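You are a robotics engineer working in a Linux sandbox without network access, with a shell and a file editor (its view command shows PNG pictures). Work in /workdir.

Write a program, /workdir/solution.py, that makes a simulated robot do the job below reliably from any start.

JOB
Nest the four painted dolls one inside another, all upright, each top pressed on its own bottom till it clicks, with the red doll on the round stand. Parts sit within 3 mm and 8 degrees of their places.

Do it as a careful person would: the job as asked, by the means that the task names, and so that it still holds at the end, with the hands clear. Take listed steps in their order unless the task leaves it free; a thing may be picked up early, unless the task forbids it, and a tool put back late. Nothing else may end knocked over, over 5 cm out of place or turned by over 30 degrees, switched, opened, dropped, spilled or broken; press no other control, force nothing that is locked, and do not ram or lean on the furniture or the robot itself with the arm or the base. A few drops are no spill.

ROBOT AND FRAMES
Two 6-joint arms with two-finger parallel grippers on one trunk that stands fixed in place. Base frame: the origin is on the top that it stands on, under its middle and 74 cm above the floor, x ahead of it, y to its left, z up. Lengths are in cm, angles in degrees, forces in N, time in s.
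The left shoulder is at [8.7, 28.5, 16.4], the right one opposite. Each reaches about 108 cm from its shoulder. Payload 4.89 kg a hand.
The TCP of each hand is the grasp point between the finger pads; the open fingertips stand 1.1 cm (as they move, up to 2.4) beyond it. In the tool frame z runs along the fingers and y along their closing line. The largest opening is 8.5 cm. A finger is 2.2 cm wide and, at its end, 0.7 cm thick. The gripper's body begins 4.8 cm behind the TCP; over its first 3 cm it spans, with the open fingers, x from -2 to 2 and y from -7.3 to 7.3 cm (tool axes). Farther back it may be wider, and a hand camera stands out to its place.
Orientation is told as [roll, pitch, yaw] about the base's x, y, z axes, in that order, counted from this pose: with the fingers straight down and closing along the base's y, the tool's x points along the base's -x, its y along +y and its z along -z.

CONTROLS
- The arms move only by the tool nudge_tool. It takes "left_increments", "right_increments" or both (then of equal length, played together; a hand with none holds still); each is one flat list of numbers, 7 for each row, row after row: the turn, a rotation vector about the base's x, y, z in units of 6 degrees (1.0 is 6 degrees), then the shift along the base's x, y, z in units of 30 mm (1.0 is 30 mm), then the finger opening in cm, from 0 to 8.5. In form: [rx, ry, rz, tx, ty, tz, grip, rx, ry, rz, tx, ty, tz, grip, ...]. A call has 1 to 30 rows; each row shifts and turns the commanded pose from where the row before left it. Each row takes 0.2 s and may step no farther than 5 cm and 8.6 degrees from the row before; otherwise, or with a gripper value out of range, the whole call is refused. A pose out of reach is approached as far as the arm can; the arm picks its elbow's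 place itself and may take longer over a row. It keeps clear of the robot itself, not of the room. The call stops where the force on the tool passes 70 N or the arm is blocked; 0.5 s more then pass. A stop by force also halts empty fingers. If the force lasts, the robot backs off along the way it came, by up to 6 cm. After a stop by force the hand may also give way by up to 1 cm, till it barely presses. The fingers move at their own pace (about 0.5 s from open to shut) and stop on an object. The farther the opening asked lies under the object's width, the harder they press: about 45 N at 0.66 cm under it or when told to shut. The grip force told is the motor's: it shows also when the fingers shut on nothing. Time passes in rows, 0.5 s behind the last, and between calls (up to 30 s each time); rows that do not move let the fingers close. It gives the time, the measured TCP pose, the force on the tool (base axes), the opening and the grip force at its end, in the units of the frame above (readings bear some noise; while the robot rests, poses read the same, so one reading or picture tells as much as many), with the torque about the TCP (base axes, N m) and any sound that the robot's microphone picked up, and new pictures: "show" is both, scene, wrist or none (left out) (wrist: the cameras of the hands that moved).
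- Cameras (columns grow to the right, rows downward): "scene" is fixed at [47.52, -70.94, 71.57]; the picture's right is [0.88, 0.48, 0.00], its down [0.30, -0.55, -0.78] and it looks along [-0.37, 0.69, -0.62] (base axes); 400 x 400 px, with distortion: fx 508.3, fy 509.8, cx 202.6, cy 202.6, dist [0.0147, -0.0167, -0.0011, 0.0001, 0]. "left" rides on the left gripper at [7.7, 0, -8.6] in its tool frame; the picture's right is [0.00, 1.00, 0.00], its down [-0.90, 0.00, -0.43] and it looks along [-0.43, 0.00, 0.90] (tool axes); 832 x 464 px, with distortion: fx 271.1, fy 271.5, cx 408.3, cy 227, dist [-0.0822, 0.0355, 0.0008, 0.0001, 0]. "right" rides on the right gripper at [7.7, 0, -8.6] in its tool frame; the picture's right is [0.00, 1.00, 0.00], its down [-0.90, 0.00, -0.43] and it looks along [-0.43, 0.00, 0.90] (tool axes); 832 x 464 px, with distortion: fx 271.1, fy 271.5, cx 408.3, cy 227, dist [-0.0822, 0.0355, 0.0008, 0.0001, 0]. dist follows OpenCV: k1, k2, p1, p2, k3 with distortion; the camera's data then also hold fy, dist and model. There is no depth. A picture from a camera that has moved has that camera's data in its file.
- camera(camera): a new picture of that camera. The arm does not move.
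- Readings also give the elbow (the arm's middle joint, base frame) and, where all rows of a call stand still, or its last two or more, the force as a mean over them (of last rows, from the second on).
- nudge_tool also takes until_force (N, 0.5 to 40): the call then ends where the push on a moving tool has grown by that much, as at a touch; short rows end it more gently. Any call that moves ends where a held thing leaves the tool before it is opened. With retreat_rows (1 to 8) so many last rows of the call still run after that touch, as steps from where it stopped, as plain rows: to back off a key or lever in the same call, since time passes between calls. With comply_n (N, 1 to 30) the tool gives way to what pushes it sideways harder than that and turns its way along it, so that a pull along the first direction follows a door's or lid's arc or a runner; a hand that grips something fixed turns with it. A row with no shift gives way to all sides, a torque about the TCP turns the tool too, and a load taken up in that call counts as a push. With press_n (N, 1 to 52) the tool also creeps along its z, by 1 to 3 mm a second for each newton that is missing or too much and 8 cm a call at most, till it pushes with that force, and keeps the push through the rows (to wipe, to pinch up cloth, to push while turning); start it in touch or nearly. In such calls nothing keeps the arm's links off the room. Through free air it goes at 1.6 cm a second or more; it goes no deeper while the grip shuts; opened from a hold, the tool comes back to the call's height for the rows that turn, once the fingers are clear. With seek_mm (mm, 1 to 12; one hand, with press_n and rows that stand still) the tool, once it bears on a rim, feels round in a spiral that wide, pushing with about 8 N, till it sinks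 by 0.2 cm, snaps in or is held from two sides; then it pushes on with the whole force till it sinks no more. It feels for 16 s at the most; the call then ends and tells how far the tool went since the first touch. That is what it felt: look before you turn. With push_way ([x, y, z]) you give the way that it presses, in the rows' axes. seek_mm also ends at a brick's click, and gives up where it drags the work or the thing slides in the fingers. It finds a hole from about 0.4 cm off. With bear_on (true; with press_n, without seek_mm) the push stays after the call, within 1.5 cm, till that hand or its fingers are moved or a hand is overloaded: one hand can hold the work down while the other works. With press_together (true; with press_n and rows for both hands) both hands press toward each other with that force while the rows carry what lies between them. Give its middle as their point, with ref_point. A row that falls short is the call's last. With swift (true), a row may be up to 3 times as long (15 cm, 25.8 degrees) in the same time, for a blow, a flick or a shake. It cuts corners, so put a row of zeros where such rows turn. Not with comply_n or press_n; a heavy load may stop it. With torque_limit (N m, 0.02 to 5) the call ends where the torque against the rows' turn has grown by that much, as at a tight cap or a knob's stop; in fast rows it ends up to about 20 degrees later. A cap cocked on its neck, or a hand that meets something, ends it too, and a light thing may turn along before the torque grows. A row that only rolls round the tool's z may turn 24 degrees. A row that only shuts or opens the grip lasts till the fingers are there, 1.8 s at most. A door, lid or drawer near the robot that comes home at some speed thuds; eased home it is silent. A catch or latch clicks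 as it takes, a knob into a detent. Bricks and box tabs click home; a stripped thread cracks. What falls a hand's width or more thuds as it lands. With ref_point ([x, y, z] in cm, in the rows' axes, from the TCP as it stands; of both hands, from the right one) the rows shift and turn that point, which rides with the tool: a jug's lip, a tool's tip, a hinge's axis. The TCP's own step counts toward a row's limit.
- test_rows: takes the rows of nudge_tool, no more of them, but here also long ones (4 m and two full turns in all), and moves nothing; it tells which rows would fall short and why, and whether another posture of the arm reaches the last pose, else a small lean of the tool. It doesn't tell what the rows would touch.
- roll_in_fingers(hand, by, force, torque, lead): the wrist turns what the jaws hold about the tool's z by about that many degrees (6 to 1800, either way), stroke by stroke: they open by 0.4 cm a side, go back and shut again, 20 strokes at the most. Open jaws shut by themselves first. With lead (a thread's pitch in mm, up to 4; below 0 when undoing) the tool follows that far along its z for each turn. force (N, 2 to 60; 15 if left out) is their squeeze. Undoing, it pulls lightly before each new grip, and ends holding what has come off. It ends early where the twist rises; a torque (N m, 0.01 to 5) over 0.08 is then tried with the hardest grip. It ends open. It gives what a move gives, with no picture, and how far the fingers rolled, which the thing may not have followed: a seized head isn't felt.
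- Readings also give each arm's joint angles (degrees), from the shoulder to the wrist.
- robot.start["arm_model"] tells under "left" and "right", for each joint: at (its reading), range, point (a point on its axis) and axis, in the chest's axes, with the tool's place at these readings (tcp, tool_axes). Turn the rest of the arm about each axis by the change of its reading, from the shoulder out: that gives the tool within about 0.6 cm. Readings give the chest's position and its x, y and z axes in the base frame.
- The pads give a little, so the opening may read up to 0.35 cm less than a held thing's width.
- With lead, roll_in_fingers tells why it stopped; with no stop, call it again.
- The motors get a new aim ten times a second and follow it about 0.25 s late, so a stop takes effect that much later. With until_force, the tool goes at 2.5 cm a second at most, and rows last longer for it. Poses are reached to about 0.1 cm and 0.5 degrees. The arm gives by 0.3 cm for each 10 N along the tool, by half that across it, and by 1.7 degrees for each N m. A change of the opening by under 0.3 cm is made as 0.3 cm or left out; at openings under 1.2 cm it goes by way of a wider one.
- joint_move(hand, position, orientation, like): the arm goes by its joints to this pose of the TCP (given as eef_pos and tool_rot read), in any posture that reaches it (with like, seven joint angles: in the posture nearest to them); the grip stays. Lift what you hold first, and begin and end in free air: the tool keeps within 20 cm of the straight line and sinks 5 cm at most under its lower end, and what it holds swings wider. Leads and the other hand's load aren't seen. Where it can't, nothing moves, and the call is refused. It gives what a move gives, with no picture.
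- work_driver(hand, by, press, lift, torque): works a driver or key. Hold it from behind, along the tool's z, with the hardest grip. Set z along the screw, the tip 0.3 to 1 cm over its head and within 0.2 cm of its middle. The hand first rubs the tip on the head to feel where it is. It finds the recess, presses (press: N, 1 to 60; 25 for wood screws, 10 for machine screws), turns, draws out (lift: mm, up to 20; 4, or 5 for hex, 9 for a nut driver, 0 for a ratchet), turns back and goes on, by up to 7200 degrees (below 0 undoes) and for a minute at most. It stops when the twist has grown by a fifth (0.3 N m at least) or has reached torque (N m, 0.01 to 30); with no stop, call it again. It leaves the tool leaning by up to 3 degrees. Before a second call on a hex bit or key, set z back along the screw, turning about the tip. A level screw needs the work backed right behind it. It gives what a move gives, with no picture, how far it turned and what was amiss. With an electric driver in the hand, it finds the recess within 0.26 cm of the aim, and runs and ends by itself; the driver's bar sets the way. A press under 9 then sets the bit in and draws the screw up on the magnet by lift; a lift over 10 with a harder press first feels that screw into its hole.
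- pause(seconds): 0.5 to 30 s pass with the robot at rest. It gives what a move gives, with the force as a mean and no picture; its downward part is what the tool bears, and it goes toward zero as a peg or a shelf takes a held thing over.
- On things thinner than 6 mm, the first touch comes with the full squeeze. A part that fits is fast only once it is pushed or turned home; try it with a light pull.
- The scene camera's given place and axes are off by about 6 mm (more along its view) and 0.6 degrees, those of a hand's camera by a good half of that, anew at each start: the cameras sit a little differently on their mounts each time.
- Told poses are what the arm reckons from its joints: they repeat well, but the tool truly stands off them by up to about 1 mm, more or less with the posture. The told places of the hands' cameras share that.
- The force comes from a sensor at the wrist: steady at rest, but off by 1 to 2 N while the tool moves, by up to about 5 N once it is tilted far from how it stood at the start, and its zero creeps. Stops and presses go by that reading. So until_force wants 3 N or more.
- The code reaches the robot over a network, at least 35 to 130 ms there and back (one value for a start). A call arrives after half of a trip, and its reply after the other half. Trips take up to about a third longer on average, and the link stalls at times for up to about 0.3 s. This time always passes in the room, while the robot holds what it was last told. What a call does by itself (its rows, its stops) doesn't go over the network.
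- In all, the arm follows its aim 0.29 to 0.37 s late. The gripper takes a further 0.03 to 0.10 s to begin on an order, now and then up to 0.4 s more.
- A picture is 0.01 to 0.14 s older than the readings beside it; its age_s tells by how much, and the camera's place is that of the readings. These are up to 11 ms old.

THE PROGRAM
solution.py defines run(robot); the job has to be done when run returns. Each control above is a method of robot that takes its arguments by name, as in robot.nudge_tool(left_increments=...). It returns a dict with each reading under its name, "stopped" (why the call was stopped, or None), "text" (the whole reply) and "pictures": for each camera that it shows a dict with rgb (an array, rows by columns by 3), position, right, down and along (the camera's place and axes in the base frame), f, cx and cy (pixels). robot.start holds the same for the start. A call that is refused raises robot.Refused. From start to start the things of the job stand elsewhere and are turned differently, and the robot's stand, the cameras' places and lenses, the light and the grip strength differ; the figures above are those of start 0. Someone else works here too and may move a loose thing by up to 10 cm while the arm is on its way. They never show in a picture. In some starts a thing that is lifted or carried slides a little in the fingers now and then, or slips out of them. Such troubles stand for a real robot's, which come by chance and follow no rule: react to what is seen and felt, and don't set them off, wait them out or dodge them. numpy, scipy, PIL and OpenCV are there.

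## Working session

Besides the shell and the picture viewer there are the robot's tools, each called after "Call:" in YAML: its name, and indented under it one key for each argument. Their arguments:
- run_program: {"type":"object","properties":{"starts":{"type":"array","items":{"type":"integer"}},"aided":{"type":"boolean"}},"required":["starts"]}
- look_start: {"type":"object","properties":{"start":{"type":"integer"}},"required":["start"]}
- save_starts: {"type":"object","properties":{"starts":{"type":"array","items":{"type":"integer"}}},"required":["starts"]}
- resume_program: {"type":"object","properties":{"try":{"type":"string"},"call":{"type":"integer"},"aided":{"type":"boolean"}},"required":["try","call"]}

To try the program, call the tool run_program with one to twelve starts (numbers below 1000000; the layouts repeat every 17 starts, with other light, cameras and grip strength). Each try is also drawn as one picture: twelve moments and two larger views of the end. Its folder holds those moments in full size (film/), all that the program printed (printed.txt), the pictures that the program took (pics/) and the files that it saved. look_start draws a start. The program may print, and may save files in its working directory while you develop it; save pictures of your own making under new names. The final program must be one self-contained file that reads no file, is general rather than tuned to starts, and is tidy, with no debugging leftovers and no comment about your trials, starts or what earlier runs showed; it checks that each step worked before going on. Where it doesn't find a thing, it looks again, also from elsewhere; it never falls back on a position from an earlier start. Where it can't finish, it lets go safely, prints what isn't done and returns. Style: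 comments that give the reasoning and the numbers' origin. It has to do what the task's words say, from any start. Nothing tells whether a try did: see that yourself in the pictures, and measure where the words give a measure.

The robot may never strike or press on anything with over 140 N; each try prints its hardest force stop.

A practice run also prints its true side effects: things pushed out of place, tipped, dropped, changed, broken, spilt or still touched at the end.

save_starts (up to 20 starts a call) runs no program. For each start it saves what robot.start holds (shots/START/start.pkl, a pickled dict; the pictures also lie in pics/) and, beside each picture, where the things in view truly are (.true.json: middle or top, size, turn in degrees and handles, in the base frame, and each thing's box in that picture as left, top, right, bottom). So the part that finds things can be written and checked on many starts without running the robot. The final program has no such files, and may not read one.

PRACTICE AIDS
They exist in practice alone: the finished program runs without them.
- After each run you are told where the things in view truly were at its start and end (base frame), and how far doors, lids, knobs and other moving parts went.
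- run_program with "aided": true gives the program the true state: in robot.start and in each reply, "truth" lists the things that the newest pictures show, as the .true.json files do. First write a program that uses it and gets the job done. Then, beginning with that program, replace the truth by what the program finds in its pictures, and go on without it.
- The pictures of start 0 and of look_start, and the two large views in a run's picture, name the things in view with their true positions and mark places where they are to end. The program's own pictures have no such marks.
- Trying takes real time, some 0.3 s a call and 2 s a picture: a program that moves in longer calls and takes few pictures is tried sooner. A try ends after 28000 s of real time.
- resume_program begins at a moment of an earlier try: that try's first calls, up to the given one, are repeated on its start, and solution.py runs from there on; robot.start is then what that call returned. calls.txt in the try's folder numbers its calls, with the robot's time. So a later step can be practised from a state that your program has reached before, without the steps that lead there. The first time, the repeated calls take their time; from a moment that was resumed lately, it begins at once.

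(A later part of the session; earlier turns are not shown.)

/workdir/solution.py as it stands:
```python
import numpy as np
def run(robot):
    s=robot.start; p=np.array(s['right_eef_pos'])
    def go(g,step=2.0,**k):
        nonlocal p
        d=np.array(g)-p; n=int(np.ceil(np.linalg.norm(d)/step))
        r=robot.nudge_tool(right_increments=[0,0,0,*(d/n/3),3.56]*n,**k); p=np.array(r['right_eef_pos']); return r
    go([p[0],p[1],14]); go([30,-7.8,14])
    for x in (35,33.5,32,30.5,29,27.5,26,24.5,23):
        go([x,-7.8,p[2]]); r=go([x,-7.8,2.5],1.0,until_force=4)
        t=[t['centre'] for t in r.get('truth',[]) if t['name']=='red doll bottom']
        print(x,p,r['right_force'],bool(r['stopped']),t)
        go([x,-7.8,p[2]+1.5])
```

Call:
resume_program:
  try: "018_start117"
  call: 153
  aided: true

```text
start 117: the program ran to its end; ended at 219 s after 29 calls; force stops 0; side effects: none; picture: runs/020_start117/film.png
truly, at the start (base frame, cm): red doll bottom middle [38.4, -7.8, 2.7], turned 125.0 degrees; blue doll bottom middle [46.1, 18.2, 2.2], turned 163.0 degrees; green doll bottom middle [31.4, -17.2, 1.6], turned -117.0 degrees; little yellow doll middle [40.2, 20.2, 2.0], turned 135.0 degrees; green doll top middle [23.1, 36.1, 1.9], turned -152.0 degrees; blue doll top middle [13.8, -21.3, 2.7], turned 54.0 degrees; red doll top middle [13.1, 9.5, 3.4], turned -107.0 degrees
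truly, at the end (base frame, cm): red doll bottom middle [38.3, -7.6, 2.7], turned 121.0 degrees; blue doll bottom middle [46.1, 18.2, 2.2], turned 163.0 degrees; green doll bottom middle [31.4, -17.2, 1.6], turned -117.0 degrees; little yellow doll middle [35.8, 20.0, 1.0], turned -88.0 degrees; green doll top middle [23.1, 36.1, 1.9], turned -152.0 degrees; blue doll top middle [13.8, -21.3, 2.7], turned 54.0 degrees; red doll top middle [13.1, 9.5, 3.4], turned -107.0 degrees
35 [35.03 -7.78  5.52] [0.8, -0.9, 0.0] True [[38.8, -7.7, 2.7]]
33.5 [33.4  -7.76  4.75] [0.7, -1.1, 1.3] True [[38.8, -7.7, 2.7]]
32 [31.98 -7.77  4.11] [1.3, -0.9, 0.1] True [[38.8, -7.7, 2.7]]
30.5 [30.58 -7.8   4.38] [0.8, -0.9, 0.4] True [[38.9, -7.6, 2.8]]
29 [29.1  -7.82  2.8 ] [1.3, -1.5, 0.7] True [[39.2, -7.6, 3.0]]
27.5 [27.44 -7.82  3.2 ] [1.4, -0.9, -0.2] True [[38.2, -7.6, 2.8]]
26 [26.05 -7.82  4.66] [0.9, -1.2, 0.7] True [[38.3, -7.6, 2.7]]
24.5 [24.49 -7.78  3.67] [1.4, -1.1, -0.1] True [[38.3, -7.6, 2.7]]
23 [22.99 -7.78  2.54] [1.2, -0.3, 0.3] True [[38.3, -7.6, 2.7]]
```

```bash
cd /workdir/dev; wc -l p1_vision.py p2_arm.py p3_job.py debug.py; cat build.sh; cat p2_arm.py
```

```text
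  681 p1_vision.py
  352 p2_arm.py
  621 p3_job.py
   78 debug.py
 1732 total
#!/bin/bash
cd /workdir/dev
cat p1_vision.py p2_arm.py p3_job.py > sol.py
if [ "$1" = debug ]; then cat sol.py debug.py > ../solution.py; else cp sol.py ../solution.py; fi
python3 -c "import ast;ast.parse(open('/workdir/solution.py').read())" && wc -l ../solution.py


# --------------------------------------------------------------------------
# The arms
# --------------------------------------------------------------------------

SIDES = {"left": 1, "right": -1}
FINGERS_DOWN = np.diag([-1.0, 1.0, -1.0])   # the tool's axes at angles 0, 0, 0
WIDEST = 8.5         # opening of the fingers
PAD = 1.1            # half the width of a finger
PLAY = 1.5           # the fingers pass a part opened this much wider than it
CAMERA_REACH = 7.7   # the camera stands this far out along the tool's x
ARM_OFFSET = 13.3    # the tool runs this far beside the plane of its arm
HUB = np.array([36.0, 0.0, 24.0])   # open air that both arms reach at any yaw
FAST, LADEN, SLOW = 4.5, 2.0, 0.3   # cm a row; a row may be 5 cm and lasts 0.2 s
TURN_STEP = 7.5      # degrees a row; 8.6 are allowed
TOUCH = 4.0          # the force sensor is off by up to 2 N in motion


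class Mishap(Exception):
    """Something did not go as foreseen, so the table must be looked over."""


def unwrap(angle, near):
    return (angle - near + 180) % 360 - 180 + near


def fingertip(opening):
    """How far the fingertips stand beyond the TCP. They swing on links 5.7 cm
    long, from 2.4 cm when shut to 1.1 cm when open."""
    return np.sqrt(5.7 ** 2 - (opening / 2 - 0.63) ** 2) - 3.3


def hand_spheres(opening):
    """Spheres (x, y, z, radius) that fill the hand, in the tool's axes."""
    tip, half = fingertip(opening), opening / 2
    finger = [(half + 0.35, tip - 0.45, 0.45), (half + 0.45, tip - 1.4, 0.55),
              (half + 0.65, tip - 2.5, 0.7), (half + 1.1, tip - 3.7, 1.0),
              (half + 2.0, tip - 5.2, 1.2), (5.2 + 0.11 * opening, -6.5, 1.3)]
    fingers = [(x, side * y, z, radius) for y, z, radius in finger
               for side in (-1, 1) for x in (-0.7, 0.7)]
    palm = [(0, y, -6.8, 2.0) for y in (-3, 0, 3)]
    trunk = [(0, 0, z, 4.0) for z in (-11, -15, -19)] + [(0, 0, -24.2, 5.5)]
    camera = [(8.2, 0, -10, 3.0), (4.5, 0, -12, 2.5)]
    return np.array(fingers + palm + trunk + camera)


class Pose:
    """The TCP's position and the tool's roll, pitch and yaw. The yaw is not
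    wrapped, since the wrist cannot turn on for ever."""

    def __init__(self, position, angles):
        self.position = np.array(position, float)
        self.angles = np.array(angles, float)
        self.axes = (Rotation.from_euler("xyz", self.angles, degrees=True).as_matrix()
                     @ FINGERS_DOWN)

    def shifted(self, shift):
        return Pose(self.position + shift, self.angles)

    def at_height(self, height):
        return Pose((*self.position[:2], height), self.angles)

    def toward(self, goal, share):
        return Pose(self.position + share * (goal.position - self.position),
                    self.angles + share * (goal.angles - self.angles))

    def steps_to(self, goal, step, turn):
        count = int(np.ceil(max(np.linalg.norm(goal.position - self.position) / step,
                                np.linalg.norm(goal.angles - self.angles) / turn, 1)))
        return [self.toward(goal, (i + 1) / count) for i in range(count)]

    def to_tool(self, body):
        return body.moved(self.axes.T, -self.position @ self.axes)

    def to_base(self, body):
        return body.moved(self.axes, self.position)


def sample_path(path, step, turn):
    return [pose for a, b in zip(path, path[1:]) for pose in a.steps_to(b, step, turn)]


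def gripping(body, pitch, yaw):
    """The pose in which the fingers hold the body's grip ring."""
    grip = body.grip
    across, _, along = Pose((0, 0, 0), (0, pitch, yaw)).axes.T
    # Whatever the angle, the pads must end short of the shoulders.
    depth = grip.depth * max(abs(along @ body.axis), 0.7)
    slant = across @ body.axis
    aside = slant * abs(slant) * max(0, PAD - grip.depth)
    tips = body.origin + body.axis * grip.height + along * depth + across * aside
    # A leaning pad moves up along its end until its lower corner is clear.
    lack = body.lowest + 0.3 + PAD * abs(across[2]) - tips[2]
    if lack > 0 and pitch:
        tips += across * lack / across[2]
    return Pose(tips - along * fingertip(grip.width), (0, pitch, yaw))


def placing(load, goal, pitch, yaw):
    """The pose near this pitch and yaw that brings the load, a body in the
    tool's frame, to where the body goal is."""
    axes = Pose((0, 0, 0), (0, pitch, yaw)).axes
    axes = Rotation.align_vectors([goal.axis], [axes @ load.axis])[0].as_matrix() @ axes
    angles = Rotation.from_matrix(axes @ FINGERS_DOWN).as_euler("xyz", degrees=True)
    return Pose(goal.origin - axes @ load.origin, (*angles[:2], unwrap(angles[2], yaw)))


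class Hold:
    """How a part sat in the fingers when they closed. The camera rides with
    it, so its painted pattern stays put in the picture unless it slides."""

    SLIDES = np.arange(-0.6, 1.5, 0.05)     # along the fingers

    def __init__(self, body, pose, view):
        self.load = pose.to_tool(body)
        spots, normals, _ = body.shape.scatter(4000)
        points = body.from_own(spots)
        facing = (normals * unit(body.to_own(view.eye) - spots)).sum(axis=1) > 0.15
        between_pads = np.abs((points - pose.position) @ pose.axes[:, 1]) < 0.38 * body.grip.width
        points = points[facing & between_pads]
        self.pattern = view.pattern(view.project(points)[None])[0]
        self.pixels = view.project(points + self.SLIDES[:, None, None] * pose.axes[:, 2])

    def load_in(self, view):
        """The load as it sits now; None if it has turned. The pattern
        correlates by 0.55 or more where it is, and by under 0.2 elsewhere."""
        likeness = view.pattern(self.pixels) @ self.pattern
        if likeness.max() < 0.35:
            return None
        return self.load.shifted(UP * self.SLIDES[likeness.argmax()])


class Arm:
    """One arm with its hand and camera. load is what it holds, as a body in
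    the tool's frame, and width how wide that is between the pads."""

    def __init__(self, robot, name):
        self.robot, self.name, self.side = robot, name, SIDES[name]
        self.foot = np.array(robot.start["arm_model"][name]["point"][0], float)
        self.mount = np.zeros(6)
        self.opening, self.clicked = WIDEST, False
        self.load, self.hold, self.width = None, None, 0.0
        self.pose = Pose((0, 0, 0), (0, 0, 0))
        self._read(robot.start)

    def _read(self, reply):
        roll, pitch, yaw = reply[f"{self.name}_tool_rot"]
        self.pose = Pose(reply[f"{self.name}_eef_pos"],
                         (roll, pitch, unwrap(yaw, self.pose.angles[2])))
        self.gap = reply[f"{self.name}_opening"]
        self.lift = reply[f"{self.name}_force"][2]
        self.clicked |= any(sound in str(reply.get("heard")) for sound in ("snap", "click"))
        if self.load and ("left the tool" in str(reply["stopped"]) or self.gap < self.width - 0.55):
            shape, self.load = self.load.shape, None
            raise Mishap(f"the {shape.name} slipped out of the fingers")

    @property
    def held(self):
        return self.pose.to_base(self.load)

    def check_load(self, view):
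        """Follows the load if it has slid along the fingers."""
        load = self.hold.load_in(view)
        if not load:
            raise Mishap(f"the {self.load.shape.name} has turned in the fingers")
        self.load = load

    # Geometry

    def bearing(self, place):
        """The way that the arm points when its wrist is over this place."""
        span = max(level_distance(place, self.foot), ARM_OFFSET)
        return (heading(np.asarray(place) - self.foot)
                + self.side * np.degrees(np.arcsin(ARM_OFFSET / span)))

    @property
    def parking(self):
        """High up and swung out to its own side by 80 degrees, which also
        turns the shoulder out of the other arm's way."""
        turn = Rotation.from_euler("z", self.side * 80, degrees=True)
        return Pose(self.foot + turn.apply([38, -self.side * ARM_OFFSET, 36]),
                    (0, 0, self.side * 80))

    def clearances(self, poses, obstacles, opening, load):
        """The least gap to each obstacle over these poses, followed by the
        hand's gap to the table, and by that gap with the load counted in."""
        own = hand_spheres(opening)
        count = len(own)
        if load:
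            skin = load.from_own(load.shape.spots[::6])
            own = np.vstack([own, np.column_stack([skin, np.zeros(len(skin))])])
        axes = np.array([pose.axes for pose in poses])
        places = np.array([pose.position for pose in poses])
        # The first wrist joint lies 10 cm from the last, 24.2 cm up the
        # tool, and swings down when the fingers point away from the foot.
        wrist = places - 24.2 * axes[:, :, 2]
        turn = np.radians([self.bearing(place) for place in wrist])
        normal = np.column_stack([-np.sin(turn), np.cos(turn), 0 * turn])
        joint = wrist + 10 * unit(np.cross(normal, axes[:, :, 2]))
        joints = np.stack([joint + normal * self.side * k for k in (0, 7, ARM_OFFSET)], 1)
        points = np.concatenate(
            [joints, places[:, None] + own[:, :3] @ axes.transpose(0, 2, 1)], axis=1)
        radii = np.concatenate([[6.0] * 3, own[:, 3]])
        heights = points[..., 2] - radii
        return np.array([(body.distance(points) - radii).min() for body in obstacles]
                        + [heights[:, :3 + count].min(), heights.min()])

    # Plain moves

    def _rows(self, poses):
        rows = []
        for a, b in zip([self.pose] + poses, poses):
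            turn = Rotation.from_matrix(b.axes @ a.axes.T).as_rotvec(degrees=True)
            rows.append([*turn / 6, *(b.position - a.position) / 3, self.opening])
        return np.array(rows)

    def _play(self, rows, **options):
        """Plays rows, 30 a call, and tells why they were stopped, if so."""
        for first in range(0, len(rows), 30):
            flat = np.ravel(rows[first:first + 30]).tolist()
            try:
                reply = self.robot.nudge_tool(**{f"{self.name}_increments": flat}, **options)
            except self.robot.Refused as refusal:
                raise Mishap(f"a move of the {self.name} arm was refused") from refusal
            self._read(reply)
            if reply["stopped"]:
                return reply["stopped"]
        return None

    def reaches(self, path):
        """Whether the arm can follow the path, as the robot reckons it."""
        corners = [self.pose]
        for pose in path:
            if len(corners[-1].steps_to(pose, 0.4, 2)) > 1:
                corners.append(pose)
        rows = self._rows(sample_path(corners + path[-1:], 100, 60))
        try:
            reply = self.robot.test_rows(**{f"{self.name}_increments": rows.ravel().tolist()})
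        except self.robot.Refused:
            return False
        return not any("short" in key for key in reply)

    def move(self, goal, step=None):
        """A straight move that has to get there."""
        for _ in range(2):
            poses = self.pose.steps_to(goal, step or (LADEN if self.load else FAST), TURN_STEP)
            stopped = self._play(self._rows(poses))
            if stopped:
                raise Mishap(f"the {self.name} arm was stopped: {stopped}")
            self.pose = Pose(self.pose.position, (
                *self.pose.angles[:2], unwrap(self.pose.angles[2], goal.angles[2])))
            if np.linalg.norm(self.pose.position - goal.position) < 0.5:
                return
        raise Mishap(f"the {self.name} arm fell short")

    def trim(self, goal):
        """Takes out the millimetre by which a move may miss."""
        for _ in range(3):
            if level_distance(self.pose.position, goal.position) > 0.05:
                self.move(goal)

    def feel(self, goal, step=LADEN):
        """A slow move that ends at a touch; tells whether it touched."""
        rows = self._rows(self.pose.steps_to(goal, step, TURN_STEP))
        return bool(self._play(rows, until_force=TOUCH))

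    def nudge(self, shift):
        """One short row from the commanded pose, whatever the arm has given."""
        self._play([[0, 0, 0, *np.asarray(shift) / 3, self.opening]])

    def rise(self, height):
        self.move(self.pose.shifted(UP * height))

    def set_fingers(self, opening):
        self.opening = float(np.clip(opening, 0, WIDEST))
        self._play([[0] * 6 + [self.opening]])

    def wait(self, seconds):
        self._read(self.robot.pause(seconds=seconds))

    def look(self):
        self.wait(0.5)      # the arm rings for a moment after a move
        return View(self.robot.camera(camera=self.name)["pictures"][self.name], self.mount)

    # Routes

    def within_turn(self, place, angles):
        """A pose at this place, with the yaw cut to what the wrist allows."""
        bearing = self.bearing(place)
        return Pose(place, (*angles[:2], np.clip(angles[2], bearing - 130, bearing + 130)))

    def lowest_path(self, corners, floor, obstacles, opening, load):
        """A path from the first pose to the last that passes the corners on
        the lowest level, from floor up, that keeps 2 cm from the obstacles
        (or as much as its two ends do). None if there is no such level."""
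        start, goal = corners[0], corners[-1]
        needed = np.minimum(self.clearances([start, goal], obstacles, opening, load) - 0.1, 2.0)
        for height in floor + np.arange(0, 26, 2):
            path = [start] + [pose.at_height(height) for pose in corners] + [goal]
            if (self.clearances(sample_path(path, 2.0, 15), obstacles, opening, load)
                    > needed).all():
                return path
        return None

    def way_from_hub(self, goal, obstacles, opening, load):
        hub = self.within_turn(HUB, goal.angles)
        return (self.lowest_path([hub, goal], goal.position[2], obstacles, opening, load)
                or [hub, goal.at_height(HUB[2]), goal])

    def way_to_hub(self, obstacles):
        return self.way_from_hub(self.pose, obstacles, self.gap, self.load)[-2::-1]

    def can_work(self, path, obstacles, opening, load=None):
        """Whether the arm gets from the hub through this path and up again by
        8 cm, with 0.8 cm of play at both heights for later corrections."""
        entry = self.way_from_hub(path[0], obstacles, opening, load)
        top = path[-1].at_height(max(pose.position[2] for pose in
                                     entry[-2:] + path + [path[-1].shifted(8 * UP)]))
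        play = [pose.shifted(0.8 * np.array(way)) for pose in (path[-1], top)
                for way in ((1, 1, 0), (1, -1, -0.5), (-1, -1, 0), (-1, 1, 0.5))]
        return self.reaches(self.way_to_hub(obstacles) + entry + path[1:] + play)

    def follow(self, path):
        for pose in path:
            if pose is path[-1] or len(self.pose.steps_to(pose, 0.4, 2)) > 1:
                self.move(pose)

    def travel(self, goal, obstacles):
        """Goes to the goal on a short way that keeps clear of the obstacles.
        A load is carried round them rather than high over them."""
        start = self.pose
        floor = (min if self.load else max)(start.position[2], goal.position[2])
        middle = start.toward(goal, 0.5)
        aside = unit(np.cross(goal.position - start.position + 1e-6, UP))
        detours = [[self.within_turn(place, middle.angles)]
                   for place in (middle.position + aside * k for k in (-8, 8, -16, 16))
                   if level_distance(place, HUB) < 16]
        paths = [self.lowest_path([start, *detour, goal], floor, obstacles, self.gap, self.load)
                 for detour in [[]] + detours]

        def effort(path):
            corners = np.array([pose.position for pose in path])
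            return np.linalg.norm(np.diff(corners, axis=0), axis=1).sum() + 3 * corners[1, 2]

        paths = sorted(filter(None, paths), key=effort)
        paths.append(self.way_to_hub(obstacles)
                     + self.way_from_hub(goal, obstacles, self.gap, self.load))
        for path in paths:
            if self.reaches(path):
                return self.follow(path)
        raise Mishap(f"the {self.name} arm finds no way")
```

```bash
cd /workdir/dev; cat p3_job.py | sed -n 1,330p
```

```text
# --------------------------------------------------------------------------
# The job
# --------------------------------------------------------------------------

# Each step joins a part to a target and so makes a new shape.
STEPS = [step for paint, inner in INNER.items() for step in (
    (DOLL[inner], BOTTOM[paint], FILLED[paint]), (TOP[paint], FILLED[paint], DOLL[paint]))]

# Places from which the cameras look straight down (at a pitch of 25 degrees)
# from about 41 cm: (x, y toward the arm's own side, yaw toward that side).
STATIONS = [(48, 16, 0), (24, 10, 0)]
MORE_STATIONS = [(66, 14, 0), (50, 44, 0), (18, -4, -60), (34, 22, -100)]
MAST = (3, 0)           # its bracket hides the table from a camera above it
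HARDEST_PUSH = 50.0     # push fits take up to 45 N
OFF_CENTRE = 0.17       # of the 0.3 cm allowed; the rest is left for measuring
PATIENCE = 14           # rounds without headway before the job is given up


class Moved(Exception):
    """A part is known to be somewhere else now, so the plan is void."""


def shapes_after(steps):
    """The loose things on the table once so many steps are done."""
    shapes = [DOLL[YELLOW], *TOP.values(), *BOTTOM.values()]
    for part, target, result in STEPS[:steps]:
        shapes = [s for s in shapes if s not in (part, target)] + [result]
    return shapes


def seated(shape, target, axis=UP):
    """The shape as it will rest on the target."""
    body = Body(shape, target.origin - axis * (1, 1, 0) * shape.height / 2, axis)
    return body.shifted(UP * (target.shape.seat + shape.depth_below_origin(axis)))


def way_to_grip(body, pitch, yaw):
    """A pose to look from, with the fingertips well above the body, and the
    grip below it."""
    grip = gripping(body, pitch, yaw)
    return [grip.at_height(body.highest + 6.0), grip]


def way_to_place(load, target, axis, pitch, yaw):
    """A pose with the camera over the target, one with the load over it,
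    and the load's final pose."""
    final = placing(load, seated(load.shape, target, axis), pitch, yaw)
    hover = final.shifted(UP * (target.shape.height - target.shape.seat + 1.5))
    back = 0 if target.shape is BARE else CAMERA_REACH
    return [hover.shifted(-back * final.axes[:, 0] * (1, 1, 0)), hover, final]


def way_to_push(body, way, yaw):
    """Shut fingers come down 1 cm behind a lying body and shove it 4 cm."""
    behind = body.middle - way * (body.shape.height / 2 + 0.3 * body.shape.radius + PAD + 1)
    start = Pose(behind, (0, 0, yaw)).at_height(body.lowest + 0.5 + fingertip(0))
    return [start.at_height(body.highest + 6.0), start, start.shifted(5 * way)]


def turning_pitches(tilt_before, tilt_after):
    """Pitches for taking and giving that tip a part so. They share the turn,
    since a level hand could not get down to the table."""
    return [(give + tilt_before - tilt_after, give) for give in (-40, -32, -48)]


class Job:
    def __init__(self, robot):
        self.arms = [Arm(robot, name) for name in SIDES]
        self.steps_done = 0
        self.tops_home = 0      # how many tops were heard to click
        self.centred = False    # whether the red doll was seen on its place
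        self.parts = {}         # shape -> body, for all that is not in a hand
        self.stand = None
        self.overview = []      # the views of the last survey
        self.staged = set()     # shapes brought to a bare spot since then
        self.setbacks = 0       # mishaps since the last headway

    def bodies(self, *but):
        """All that is known to stand about, but for these shapes."""
        known = [*self.parts.values(), self.stand]
        return [body for body in known if body and body.shape not in but]

    def each_arm(self):
        """Yields the arms, the working one first, with the other one parked."""
        for arm in sorted(self.arms, key=lambda arm: arm is not self.arm):
            self.use(arm)
            yield arm

    def use(self, arm):
        for other in self.arms:
            if other is not arm:
                self.park(other)
        self.arm = arm

    def park(self, arm):
        if level_distance(arm.pose.position, arm.parking.position) > 1:
            arm.travel(arm.parking, self.bodies())

    # Looking

    def views_from(self, stations):
        """Yields a view from each of the stations that the arm reaches."""
        arm = self.arm
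        for x, y, yaw in stations:
            with suppress(Mishap):
                arm.travel(Pose((x, y * arm.side, 30), (0, 25, yaw * arm.side)), self.bodies())
                if arm.opening < WIDEST:
                    arm.set_fingers(WIDEST)
                yield arm.look()

    def calibrate(self, arm):
        """Finds the stand, and by it how the camera sits on this hand. The
        stand cannot move, and views from opposite sides part the two."""
        self.use(arm)
        views = []
        for view in self.views_from(STATIONS + MORE_STATIONS):
            views.append(view)
            found = assign(candidates(STAND, views))
            if found and found[STAND][0] > 0.6:
                break
        else:
            raise Mishap("the stand is nowhere to be seen")
        stand = found[STAND][1]
        # All poses keep the fingertips above the tallest loose part (6.8 cm).
        for turn, height, back in ((100, 20, 2), (30, 13, 4), (-40, 22, 9), (-110, 13, 4)):
            pose = Pose(stand.origin + UP * height, (0, 0, arm.bearing(stand.origin) + turn))
            for pose in (pose.shifted(-back * pose.axes[:, 0]), pose):
                if arm.can_work([pose], [stand], arm.gap):
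                    arm.travel(pose, [stand])
                    views.append(arm.look())
                    break
        views = [view for view in views if settle(stand, [view], 0.6)[1] > 0.5]
        if len(views) < 3:
            raise Mishap(f"the {arm.name} camera has too few views of the stand")
        mount, stand, error = calibrate(views, stand)
        if error > 0.6:
            raise Mishap(f"the {arm.name} camera's views of the stand disagree")
        arm.mount, self.stand = mount, stand

    def survey(self):
        """Looks the table over, and from more places until all is found."""
        self.overview, self.staged, self.centred = [], set(), False
        for stations in (STATIONS, MORE_STATIONS):
            for _ in self.each_arm():
                self.overview += self.views_from(stations)
            steps, hints = self.take_stock(self.overview)
            missing = [shape.name for shape in hints if not self.seek(hints[shape])]
            if not missing:
                self.steps_done = steps
                return
        raise Mishap("cannot find the " + " and the ".join(missing))

    def take_stock(self, views):
        """Decides how far the job has got, since a mishap may have done a step
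        or undone some, and notes where the parts are. Gives the number of
        steps done, and the faint matches for each shape that is missing."""
        options = range(len(STEPS) + 1)[max(0, self.steps_done - 3):self.steps_done + 2]
        entries = {shape: candidates(shape, views, self.stand, fallen=self.setbacks > 0)
                   for shape in {s for steps in options for s in shapes_after(steps)}}

        def reading(steps):
            shapes = shapes_after(steps)
            found = assign([entry for shape in shapes for entry in entries[shape]])
            worth = sum(found[s][0] - LEAST_MATCH if s in found else -0.6 for s in shapes)
            return worth + 0.1 * (steps == self.steps_done), steps, found

        _, steps, found = max(map(reading, options), key=lambda r: r[0])
        self.parts = {shape: body for shape, (_, body) in found.items()}
        return steps, {shape: entries[shape] for shape in shapes_after(steps) if shape not in found}

    def seek(self, hints):
        """Looks closely at the three best faint matches, since from afar a
        face and trimmings blur into the table. Tells whether one is the part."""
        tried = self.bodies(STAND)
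        limit = len(tried) + 3
        for score, body in sorted(hints, key=lambda hint: -hint[0]):
            if (score > PLAINLY_GONE and len(tried) < limit
                    and not any(overlap(body, other) for other in tried)):
                tried.append(body)
                view = self.look_at(body)
                found = view and self.search_near(body, view)
                if found and agreement(found, [view]) > 1.5 * LEAST_MATCH:
                    self.parts[body.shape] = found
                    return True
        return False

    def look_at(self, body):
        """A view from 13 cm over a body, if an arm gets there."""
        for arm in self.each_arm():
            for pitch in (0, 25, 45):
                def way(yaw):
                    return [Pose(body.middle + 13 * UP, (0, pitch, yaw))]

                yaw = self.best_yaw(way, self.yaws_at(body.middle)[::2], arm.pose.angles[2],
                                    self.bodies(), WIDEST)
                if yaw is not None:
                    arm.travel(way(yaw)[0], self.bodies())
                    return arm.look()
        return None

    def look(self):
        """A view of the table from where the working hand is. Its load is
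        checked, and parts that have plainly left their places are sought."""
        view = self.arm.look()
        if self.arm.load:
            self.arm.check_load(view)
            view = view.without(self.arm.held)
        for shape, body in self.parts.items():
            if view.shows(view.project(body.middle), 20) and agreement(body, [view]) < PLAINLY_GONE:
                self.parts[shape] = self.search_near(body, view) or body
        return view

    def search_near(self, body, view):
        """The body as it fits best, in any stance and within the 10 cm by
        which somebody may move it; None if it fits nowhere. Colours alone
        would take a lying doll for a standing one, so edges count as much."""
        others = self.bodies(body.shape, STAND) + ([self.arm.held] if self.arm.load else [])
        guesses = [settle(body, [view], 0.3)[0]]
        if body.shape is not STAND:
            guesses += [guess for score, guess in candidates(body.shape, [view], self.stand, True)
                        if score > LEAST_MATCH and level_distance(guess.middle, body.middle) < 12
                        and not any(overlap(guess, other) for other in others)]
        best, most = None, 0.6
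        for guess in guesses:
            fitted, share = measure(guess, view, others)
            score = agreement(fitted, [view])
            worth = score + share + 0.1 * (guess is guesses[0])
            if score > LEAST_MATCH / 2 and share > 0.3 and worth > most:
                best, most = fitted, worth
        return best

    def locate(self, body, view):
        """Measures a body that rests on something, and notes its place."""
        found = self.search_near(body, view)
        if not found:
            raise Mishap(f"the {body.shape.name} is not where it was")
        if body.shape is not STAND:
            self.parts[body.shape] = found
        return found

    def confirm(self, body, view):
        """The body as a second view has it, or None if that shows it off its
        place. Hidden is not gone."""
        seen = self.search_near(body, view)
        if not seen:
            return body if agreement(body, [view]) > PLAINLY_GONE else None
        if level_distance(seen.origin, body.origin) > 0.3:
            return None
        return seen if agreement(seen, [view]) > LEAST_MATCH else body

    # Planning

    def best_yaw(self, way, yaws, near, obstacles, opening, load=None):
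        """The yaw whose way has room, is reached, and is near a given one.
        After a mishap other sides are tried."""
        arm, ranked = self.arm, []
        near += (0, 0, 90, -90)[self.setbacks % 4]
        for yaw in yaws:
            path = way(yaw)
            room = arm.clearances(sample_path(path[:1] + path, 1.5, 15), obstacles, opening, load)
            off = abs(yaw - arm.bearing(path[-1].position))
            hidden = any(level_distance(pose.position + CAMERA_REACH * pose.axes[:, 0], MAST) < 11
                         for pose in path)
            if room[:-1].min() > 0.1 and off < 165:
                ranked.append((abs(yaw - near) + 0.5 * off - 200 * room[:-2].min(initial=1.5)
                               + 200 * hidden, yaw, path))
        for _, yaw, path in sorted(ranked, key=lambda entry: entry[0]):
            if arm.can_work(path, obstacles, opening, load):
                return yaw
        return None

    def yaws_at(self, place, headings=None):
        """These headings as the wrist takes them there, or a choice all round."""
        bearing = self.arm.bearing(place)
        if headings is None:
            return bearing + np.arange(-150, 151, 20)
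        return unwrap(np.array(headings, float), bearing)

    def plan_grip(self, body, pitch):
        """A lying body is gripped across, any other from any side."""
        headings = None
        if body.lies:
            headings = heading(body.axis) + np.array([0] if pitch else [0, 180])
        return self.best_yaw(lambda yaw: way_to_grip(body, pitch, yaw),
                             self.yaws_at(body.middle, headings), self.arm.pose.angles[2],
                             self.bodies(body.shape), body.grip.width + PLAY)

    def plan_place(self, load, width, target, axis, pitch, near):
        headings = None
        if axis[2] < 0.5:
            headings = [heading(axis) - heading(Pose((0, 0, 0), (0, pitch, 0)).axes @ load.axis)]
        beneath = [STAND] if target.lowest > 1 else []
        return self.best_yaw(lambda yaw: way_to_place(load, target, axis, pitch, yaw),
                             self.yaws_at(target.origin, headings), near,
                             self.bodies(load.shape, target.shape, *beneath), width + PLAY, load)

    def plan(self, body, target, pitches, axis=UP):
        """Picks an arm and parks the other. Gives the grip's pitch and yaw
        and the pitch for placing, or None if no arm can do it."""
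        for _ in self.each_arm():
            for take, give in pitches:
                yaw = self.plan_grip(body, take)
                if yaw is None:
                    continue
                load = gripping(body, take, yaw).to_tool(body)
                if self.plan_place(load, body.grip.width, target, axis, give, yaw) is not None:
                    return take, yaw, give
        return None

    def free_spot(self, near, *but):
        """A bare piece of table in front, where either arm works well."""
        grid = np.array([(x, y, 0.0) for x in range(26, 50, 2) for y in range(-20, 21, 2)])
        room = np.min([body.distance(grid) for body in self.bodies(*but)], axis=0)
        cost = np.linalg.norm(grid - near, axis=1) - 10 * np.minimum(room, 8.0)
        for place in grid[np.argsort(cost)]:
            spot = Body(BARE, place)
            disc = spot.from_own(BARE.spots)
            if any((view.colours_at(view.project(disc)) == TABLE).mean() > 0.7
                   for view in self.overview):
                return spot
        raise Mishap("no bare spot on the table")

    # Handling

    def grasp(self, shape, pitch, yaw):
        """Closes the fingers on a part, looking at it on the way down, and
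        measures how it sits in them."""
```

```bash
cd /workdir/dev; cat p3_job.py | sed -n 331,640p; cat debug.py
```

```text
        arm, body = self.arm, self.parts[shape]
        width = body.grip.width

        def way_as_seen(allowed):
            nonlocal body, yaw
            view = self.look()
            before, body = body, self.locate(self.parts[shape], view)
            if (level_distance(before.middle, body.middle) > allowed
                    or angle_between(before.axis, body.axis) > 20):
                raise Moved
            if body.lies:
                yaw += unwrap(heading(body.axis) - heading(before.axis), 0)
            return way_to_grip(body, pitch, yaw)

        arm.travel(way_to_grip(body, pitch, yaw)[0], self.bodies())
        arm.set_fingers(width + PLAY)
        above, grip = way_as_seen(1.5)
        arm.move(above)
        if arm.feel(grip):
            raise Mishap(f"the fingers met something beside the {shape.name}")
        arm.trim(way_as_seen(0.6)[1])
        arm.set_fingers(width + 0.3)    # so that the pads arrive gently
        arm.set_fingers(width - 0.7)    # the full squeeze
        if abs(arm.gap - width) > 0.45:
            raise Mishap(f"the fingers did not close on the {shape.name} as they should")
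        view = arm.look()
        seen = self.locate(body, view)
        if level_distance(seen.middle, body.middle) > 0.8 or angle_between(seen.axis, body.axis) > 20:
            raise Mishap(f"the {shape.name} sits badly in the fingers")
        arm.hold = Hold(seen, arm.pose, view)
        arm.load, arm.width = arm.hold.load, width
        del self.parts[shape]

    def place(self, target, pitch, axis=UP):
        """Brings the load to rest on the target and lets go. Gives the
        target as last measured."""
        arm = self.arm
        for _ in range(4):
            yaw = self.plan_place(arm.load, arm.width, target, axis, pitch, arm.pose.angles[2])
            if yaw is None or target.tilt > 45:
                raise Mishap(f"cannot get at the {target.shape.name}")
            arm.travel(way_to_place(arm.load, target, axis, pitch, yaw)[0], self.bodies())
            view = self.look()
            if target.shape is not BARE:
                before, target = target, self.locate(target, view)
                if level_distance(before.origin, target.origin) > 1.5 or target.tilt > 45:
                    continue
            arm.move(way_to_place(arm.load, target, axis, pitch, yaw)[1])
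            view = self.look()
            if target.shape is not BARE:
                # From here the target shares the camera's errors with the load.
                seen = self.confirm(target, view)
                if not seen:
                    continue
                target = seen
            _, hover, final = way_to_place(arm.load, target, axis, pitch, yaw)
            if self.lower(target, final):
                self.release()
                return target
            arm.move(hover)
        raise Mishap(f"the {arm.load.shape.name} does not go home")

    def lower(self, target, final):
        """Lowers the load to its final pose, and presses a top home. Tells
        whether it got there."""
        arm = self.arm
        is_top = target.shape in FILLED.values()
        arm.wait(0.5)
        weight = arm.lift
        # Stop for a last correction just before the load meets the lip.
        last = final.shifted(UP * 0.5 + UP * (
            LIP_HEIGHT if is_top else target.shape.height - target.shape.seat))
        arm.trim(final.at_height(arm.pose.position[2]))
        if arm.feel(last):
            return False
        arm.trim(last)
        touched = arm.feel(final.shifted(-UP * 1.2), SLOW)
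        # A top that stays 0.5 cm high is on the lip's edge, not round it; a
        # doll on that edge stays nearly 3 cm high.
        if not arm.clicked and (not touched or arm.pose.position[2] - final.position[2]
                                > (0.45 if is_top else 1.2)):
            return False
        if is_top:
            self.press(final, weight)
        self.ease_off(final, weight)
        return arm.clicked or not is_top

    def press(self, final, weight):
        """Pushes down until the top clicks. Each 0.2 cm add 4 to 7 N, and the
        arm also gives sideways under them."""
        arm = self.arm
        while (not arm.clicked and arm.lift - weight < HARDEST_PUSH
               and arm.pose.position[2] > final.position[2] - 1.5):
            arm.opening = 0.0   # keeps the squeeze if the head gives way
            arm.nudge((*np.clip(final.position - arm.pose.position, -0.1, 0.1)[:2], -0.2))

    def ease_off(self, final, weight):
        """Takes the push away, so that nothing springs when the fingers open."""
        arm = self.arm
        for _ in range(12):
            if arm.lift - weight < 2.5:
                break
            arm.nudge((*np.clip(final.position - arm.pose.position, -0.1, 0.1)[:2],
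                       np.clip(0.025 * (arm.lift - weight), 0.1, 0.3)))

    def release(self):
        arm = self.arm
        body, arm.load = arm.held, None
        arm.set_fingers(arm.width + PLAY)
        arm.move(arm.pose.at_height(body.highest + 6.0))

    def carry(self, shape, target, pitches=((0, 0),), axis=UP):
        """Takes a part to the target, if an arm can; gives the target then."""
        plan = self.plan(self.parts[shape], target, pitches, axis)
        if plan is None:
            return None
        take, yaw, give = plan
        self.grasp(shape, take, yaw)
        self.arm.rise(2.0)
        return self.place(target, give, axis)

    def free_hand(self):
        """Sets down by touch what is still held, and lifts the hand clear."""
        arm = self.arm
        if arm.load:
            with suppress(Mishap):
                held = arm.held
                beneath = [body.highest for body in self.bodies()
                           if level_distance(body.middle, held.middle)
                           < body.shape.radius + held.shape.radius + 1]
                arm.rise(max(beneath, default=0) + 2 - held.lowest)
                shift = (self.free_spot(held.middle).origin - held.middle) * (1, 1, 0)
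                shift[2] = 2 - arm.held.lowest
                arm.travel(arm.within_turn(arm.pose.position + shift, arm.pose.angles),
                           self.bodies())
        with suppress(Mishap):
            if arm.load:
                arm.feel(arm.pose.at_height(fingertip(arm.gap) + 0.3), SLOW)
        arm.load = None
        with suppress(Mishap):
            if arm.gap > arm.opening + 0.1:
                arm.set_fingers(arm.gap + PLAY)
            if arm.pose.position[2] < 17:
                arm.move(arm.pose.at_height(18))

    # The steps

    def bring_forward(self, shape, pitches=None, axis=UP):
        """Puts a part on a bare spot in front; tells whether an arm could.
        Near an arm's own foot only a leaning hand gets there."""
        spot = self.free_spot(self.parts[shape].middle, shape)
        if not self.carry(shape, spot, pitches or [(p, p) for p in (0, 25, 45, -25)], axis):
            return False
        self.staged.add(shape)
        self.locate(seated(shape, spot, axis), self.look())
        return True

    def stand_up(self, body):
        """Stands a fallen part up. If the leaning hand cannot get at it, it is
        first laid where the hand can, or pushed out of a tight corner."""
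        shape = body.shape
        upright = turning_pitches(shape.lying, 0)
        if body.lies and self.bring_forward(shape, upright):
            return
        spot = self.free_spot(body.middle, shape)
        axes = direction(shape.lying, [0, 45, -45, 90, -90, 135, -135])
        axis = next((axis for axis in axes if self.plan_grip(
            seated(shape, spot, axis), upright[0][0]) is not None), axes[0])
        pitches = [(0, 0), (25, 25)] if body.lies else turning_pitches(180, shape.lying)
        if not self.bring_forward(shape, pitches, axis):
            self.push_clear(body)

    def push_clear(self, body):
        """Pushes a part lengthwise, so that it slides and does not roll."""
        others = self.bodies(body.shape)
        ways = direction(90, heading(body.axis) + np.array([0, 180, 15, 195, -15, 165]))
        ways = sorted(ways, key=lambda way: -min(
            other.distance(body.middle + 5 * way) for other in others))
        for arm, way in ((arm, way) for arm in self.each_arm() for way in ways):
            yaws = self.yaws_at(body.middle, heading(way) + np.arange(0, 360, 90))
            yaw = self.best_yaw(lambda yaw: way_to_push(body, way, yaw), yaws,
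                                arm.pose.angles[2], others, 0.0)
            if yaw is not None:
                above, start, end = way_to_push(body, way, yaw)
                arm.travel(above, self.bodies())
                arm.set_fingers(0.0)
                if not arm.feel(start):
                    arm.feel(end, SLOW)
                arm.move(arm.pose.at_height(above.position[2]))
                arm.set_fingers(WIDEST)
                self.locate(body, self.look())
                return
        raise Mishap(f"no arm reaches the {body.shape.name}")

    def join(self, part, target, result):
        reached = self.carry(part, self.parts[target])
        if reached:
            del self.parts[target]
            self.steps_done += 1
            self.locate(Body(result, reached.origin), self.look())
            return
        # Whichever lies farther from the open middle is brought there.
        self.stage(max((part, target), key=lambda shape: (
            shape not in self.staged, level_distance(self.parts[shape].origin, HUB))))

    def stage(self, shape):
        if not self.bring_forward(shape):
            raise Mishap(f"no arm reaches the {shape.name}")

    def press_home(self, top, filled, doll):
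        """A top that has slipped onto its bottom has yet to be pressed."""
        yaw = next((yaw for _ in self.each_arm()
                    if (yaw := self.plan_grip(self.parts[doll], 0)) is not None), None)
        if yaw is None:
            raise Mishap(f"no arm reaches the {top.name}")
        arm = self.arm
        self.grasp(doll, 0, yaw)
        body, final, weight = arm.held, arm.pose, arm.lift
        self.press(final, weight)
        self.ease_off(final, weight)
        if not arm.clicked:
            self.parts[filled] = Body(filled, body.origin)
            arm.load = final.to_tool(seated(top, self.parts[filled]))
            raise Mishap(f"the {top.name} sits askew")
        self.release()
        self.locate(body, self.look())

    def put_on_stand(self, doll):
        """Lifting the doll by its head also shows that its top is fast."""
        stand = self.carry(doll, self.stand)
        if not stand:
            return self.stage(doll)
        view = self.look()
        body = self.locate(seated(doll, stand), view)
        # Both are measured in one picture, so the camera's errors cancel.
        stand, _ = measure(stand, view, [body])
        self.centred = body.tilt < 45 and level_distance(body.origin, stand.origin) < OFF_CENTRE

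    def next_step(self):
        for arm in self.arms:
            self.tops_home = min(self.tops_home + arm.clicked, self.steps_done // 2)
            arm.clicked = False
        fallen = [body for body in self.parts.values() if body.tilt > 45]
        if fallen:
            self.stand_up(fallen[0])
        elif self.tops_home < self.steps_done // 2:
            self.press_home(*STEPS[2 * self.tops_home + 1])
        elif self.steps_done < len(STEPS):
            self.join(*STEPS[self.steps_done])
        else:
            self.put_on_stand(DOLL[RED])

    def work(self):
        """Works until the job is done or makes no more headway."""
        calibrated, surveyed, best, rounds = [], False, 0, 0
        while not self.centred and rounds < PATIENCE:
            rounds += 1
            try:
                for arm in self.arms:
                    if arm not in calibrated:
                        self.calibrate(arm)
                        calibrated.append(arm)
                if not surveyed:
                    self.survey()
                    surveyed = True
                self.next_step()
            except Moved:
                print("A part has moved; planning anew.")
            except Mishap as mishap:
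                print(f"Trouble: {mishap}; looking the table over.")
                self.free_hand()
                self.arm.wait(3.0)      # a dropped part may still be rolling
                surveyed = False
                self.setbacks += 1
            if self.steps_done > best:
                best, rounds, self.setbacks = self.steps_done, 0, 0

    def left_to_do(self):
        tasks = [f"put the {part.name} {'on' if part in TOP.values() else 'into'} "
                 f"the {BOTTOM[target.paint].name}" for part, target, _ in STEPS[self.steps_done:]]
        return tasks + ([] if self.centred else ["centre the red doll on the stand"])


def run(robot):
    job = Job(robot)
    job.work()
    for arm in job.arms:
        with suppress(Mishap):
            job.park(arm)
    tasks = job.left_to_do()
    print(f"Not done: {'; '.join(tasks)}." if tasks else "The dolls are nested and on the stand.")


# ======== debugging wrapper (not part of the final program) ========
import pickle, time, traceback
np.set_printoptions(precision=2, suppress=True, linewidth=200)
_LOG = []; _S = {'truth': {}, 'n': 0, 'clock': 0, 'pic': 0}
def _true_name(shape):
    n = DOLL_SIZES[shape.paint][0] if shape.paint in DOLL_SIZES else None
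    if shape.paint == YELLOW: return 'little yellow doll'
    return n and n + (' doll top' if shape in TOP.values() else ' doll bottom')
def _err(body):
    t = _S['truth'].get(_true_name(body.shape))
    if not t: return ''
    h = body.shape.height if (body.shape in TOP.values() or body.shape.paint == YELLOW) else BOTTOM[body.shape.paint].height
    return f"err {body.origin + body.axis * h / 2 - t['centre']} ttilt {t.get('tilt')}"
import builtins
def _say(*a):
    with open('debug.txt', 'a') as f: builtins.print(f"[{_S['n']} {_S['clock']:.0f}s]", *a, file=f)
def print(*a):
    _say('***', *a); _S['m'] = _S.get('m'); _S['bad'] = _S.get('bad', 0) + ('Trouble' in a[0])
    builtins.print(_S['n'], a[0].replace('Trouble: the ', '').replace(' out of the fingers', '')[:60].split(';')[0], end='; ')
    if _S['bad'] > 11: raise KeyError('too many mishaps')
class _Robot:
    def __init__(s, r): s.r = r; s.start = r.start; s.Refused = r.Refused; s.tests = 0
    def __getattr__(s, name):
        def call(**k):
            _S['n'] += 1
            o = getattr(s.r, name)(**k)
            _S['clock'] = o.get('clock', _S['clock'])
            if name == 'test_rows':
                s.tests += 1
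                with open('tests.txt', 'a') as f: builtins.print(_S['n'], o['text'][:200].replace('\n', ' '), file=f)
            if name == 'camera':
                _S['truth'] = {t['name']: t for t in o.get('truth', [])}; _S['pic'] = _S['n']
                j = _S['job']; a = [x for x in j.arms if x.name == k['camera']]
                _LOG.append(dict(n=_S['n'], cam=k['camera'], pic={x: y for x, y in o['pictures'][k['camera']].items() if x != 'rgb'}, truth=_S['truth'],
                                 mount=a[0].mount if a else None, pose=(a[0].pose.position, a[0].pose.angles) if a else None, gap=a[0].gap if a else None,
                                 load=(a[0].load.shape.name, a[0].load.origin, a[0].load.axis) if a and a[0].load else None, notes=[],
                                 parts=[(b.shape.name, b.origin, b.axis) for b in j.bodies()]))
            if o.get('heard') or (o.get('stopped') and 'as much as was asked' not in o['stopped']):
                h = _S['job'].arm.name
                _say('  heard', o.get('heard'), 'stopped', str(o.get('stopped'))[:110], o.get(h + '_eef_pos'), o.get(h + '_force'))
            return o
        return call
def _wrap(cls, name, before=None, after=None):
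    if not hasattr(cls, name): return
    f = getattr(cls, name)
    def g(self, *a, **k):
        if before: before(self, *a, **k)
        r = f(self, *a, **k)
        if after: after(self, r, *a, **k)
        return r
    setattr(cls, name, g)
_measure = measure
def measure(body, view, *a, **k):
    b, q = _measure(body, view, *a, **k); _S['m'] = (b, q); _S.setdefault('q', {})[id(b)] = q
    if _LOG: _LOG[-1]['notes'].append((b.shape.name, b.origin, b.axis, q))
    return b, q
_wrap(Job, 'calibrate', after=lambda s, r, arm: _say('calibrated', arm.name, arm.mount[:3], np.degrees(arm.mount[3:]), s.stand.origin))
_wrap(Job, 'take_stock', after=lambda s, r, views, *a: _say('stock', r[0], 'missing', [x.name for x in r[1]], [(b.shape.name, b.middle.round(1).tolist(), round(b.tilt), round(agreement(b, views), 2)) for b in s.parts.values()]))
_wrap(Job, 'locate', after=lambda s, r, body, view: _say('  locate', r.shape.name, r.origin, f'tilt {r.tilt:.0f} s {agreement(r, [view]):.2f} q {_S["q"].get(id(r), -1):.2f}', _err(r)))
_wrap(Job, 'seek', after=lambda s, r, h: _say('STEP seek', r))
_wrap(Job, 'confirm', after=lambda s, r, body, view: _say('  locate', r.shape.name, r.origin, f'confirm s {agreement(r, [view]):.2f} q {_S["q"].get(id(r), -1):.2f} d {(r.origin - body.origin)[:2]}', _err(r)) if r else _say('  NOT CONFIRMED', body.shape.name))
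_wrap(Arm, 'check_load', before=lambda s, v: _S.update(lk=(v.pattern(s.hold.pixels) @ s.hold.pattern).max()), after=lambda s, r, *a: _say('  load', s.held.origin, f'slide {s.load.origin[2] - s.hold.load.origin[2]:.2f} like {_S["lk"]:.2f} tilt {s.held.tilt:.0f} gap {s.gap}', _err(s.held), ))
_wrap(Job, 'plan', after=lambda s, r, body, target, *a: _say('PLAN', body.shape.name, '->', target.shape.name, target.origin, s.arm.name, r and np.round(r), 'tests', s.arm.robot.tests))
_wrap(Job, 'lower', after=lambda s, r, target, final: _say('  lower', r, 'off', s.arm.pose.position - final.position, 'clicked', s.arm.clicked, 'gap', s.arm.gap))
_wrap(Job, 'put_on_stand', after=lambda s, r, doll: _say('  centred', s.centred, 'seen off', s.parts[doll].origin - _S['m'][0].origin, 'stand', _S['m'][0].origin, s.stand.origin, 'true', _S['truth'].get('red doll bottom', {}).get('centre')))
for _n in ('look_at', 'stand_up', 'push_clear', 'press_home', 'free_hand', 'stage'):
    _wrap(Job, _n, before=lambda s, *a, _n=_n: _say('STEP', _n, [(x.shape.name, x.middle.round(1).tolist(), round(x.tilt), round(heading(x.axis))) if isinstance(x, Body) else x.name for x in a]))
_wrap(Job, 'ease_off', before=lambda s, final, weight: _say('  push', round(s.arm.lift - weight, 1)))
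_wrap(Job, '__init__', after=lambda s, r, *a: _S.update(job=s))
_run = run
def run(robot):
    t = time.process_time(); t1 = time.time()
    try: _run(_Robot(robot))
    except Exception as x: _say(traceback.format_exc()); builtins.print('EXC', repr(x))
    _say('wall', round(time.time() - t1)); _say('end; cpu', round(time.process_time() - t), 'pictures', len(_LOG))
    pickle.dump(_LOG, open('log.pkl', 'wb'))
```

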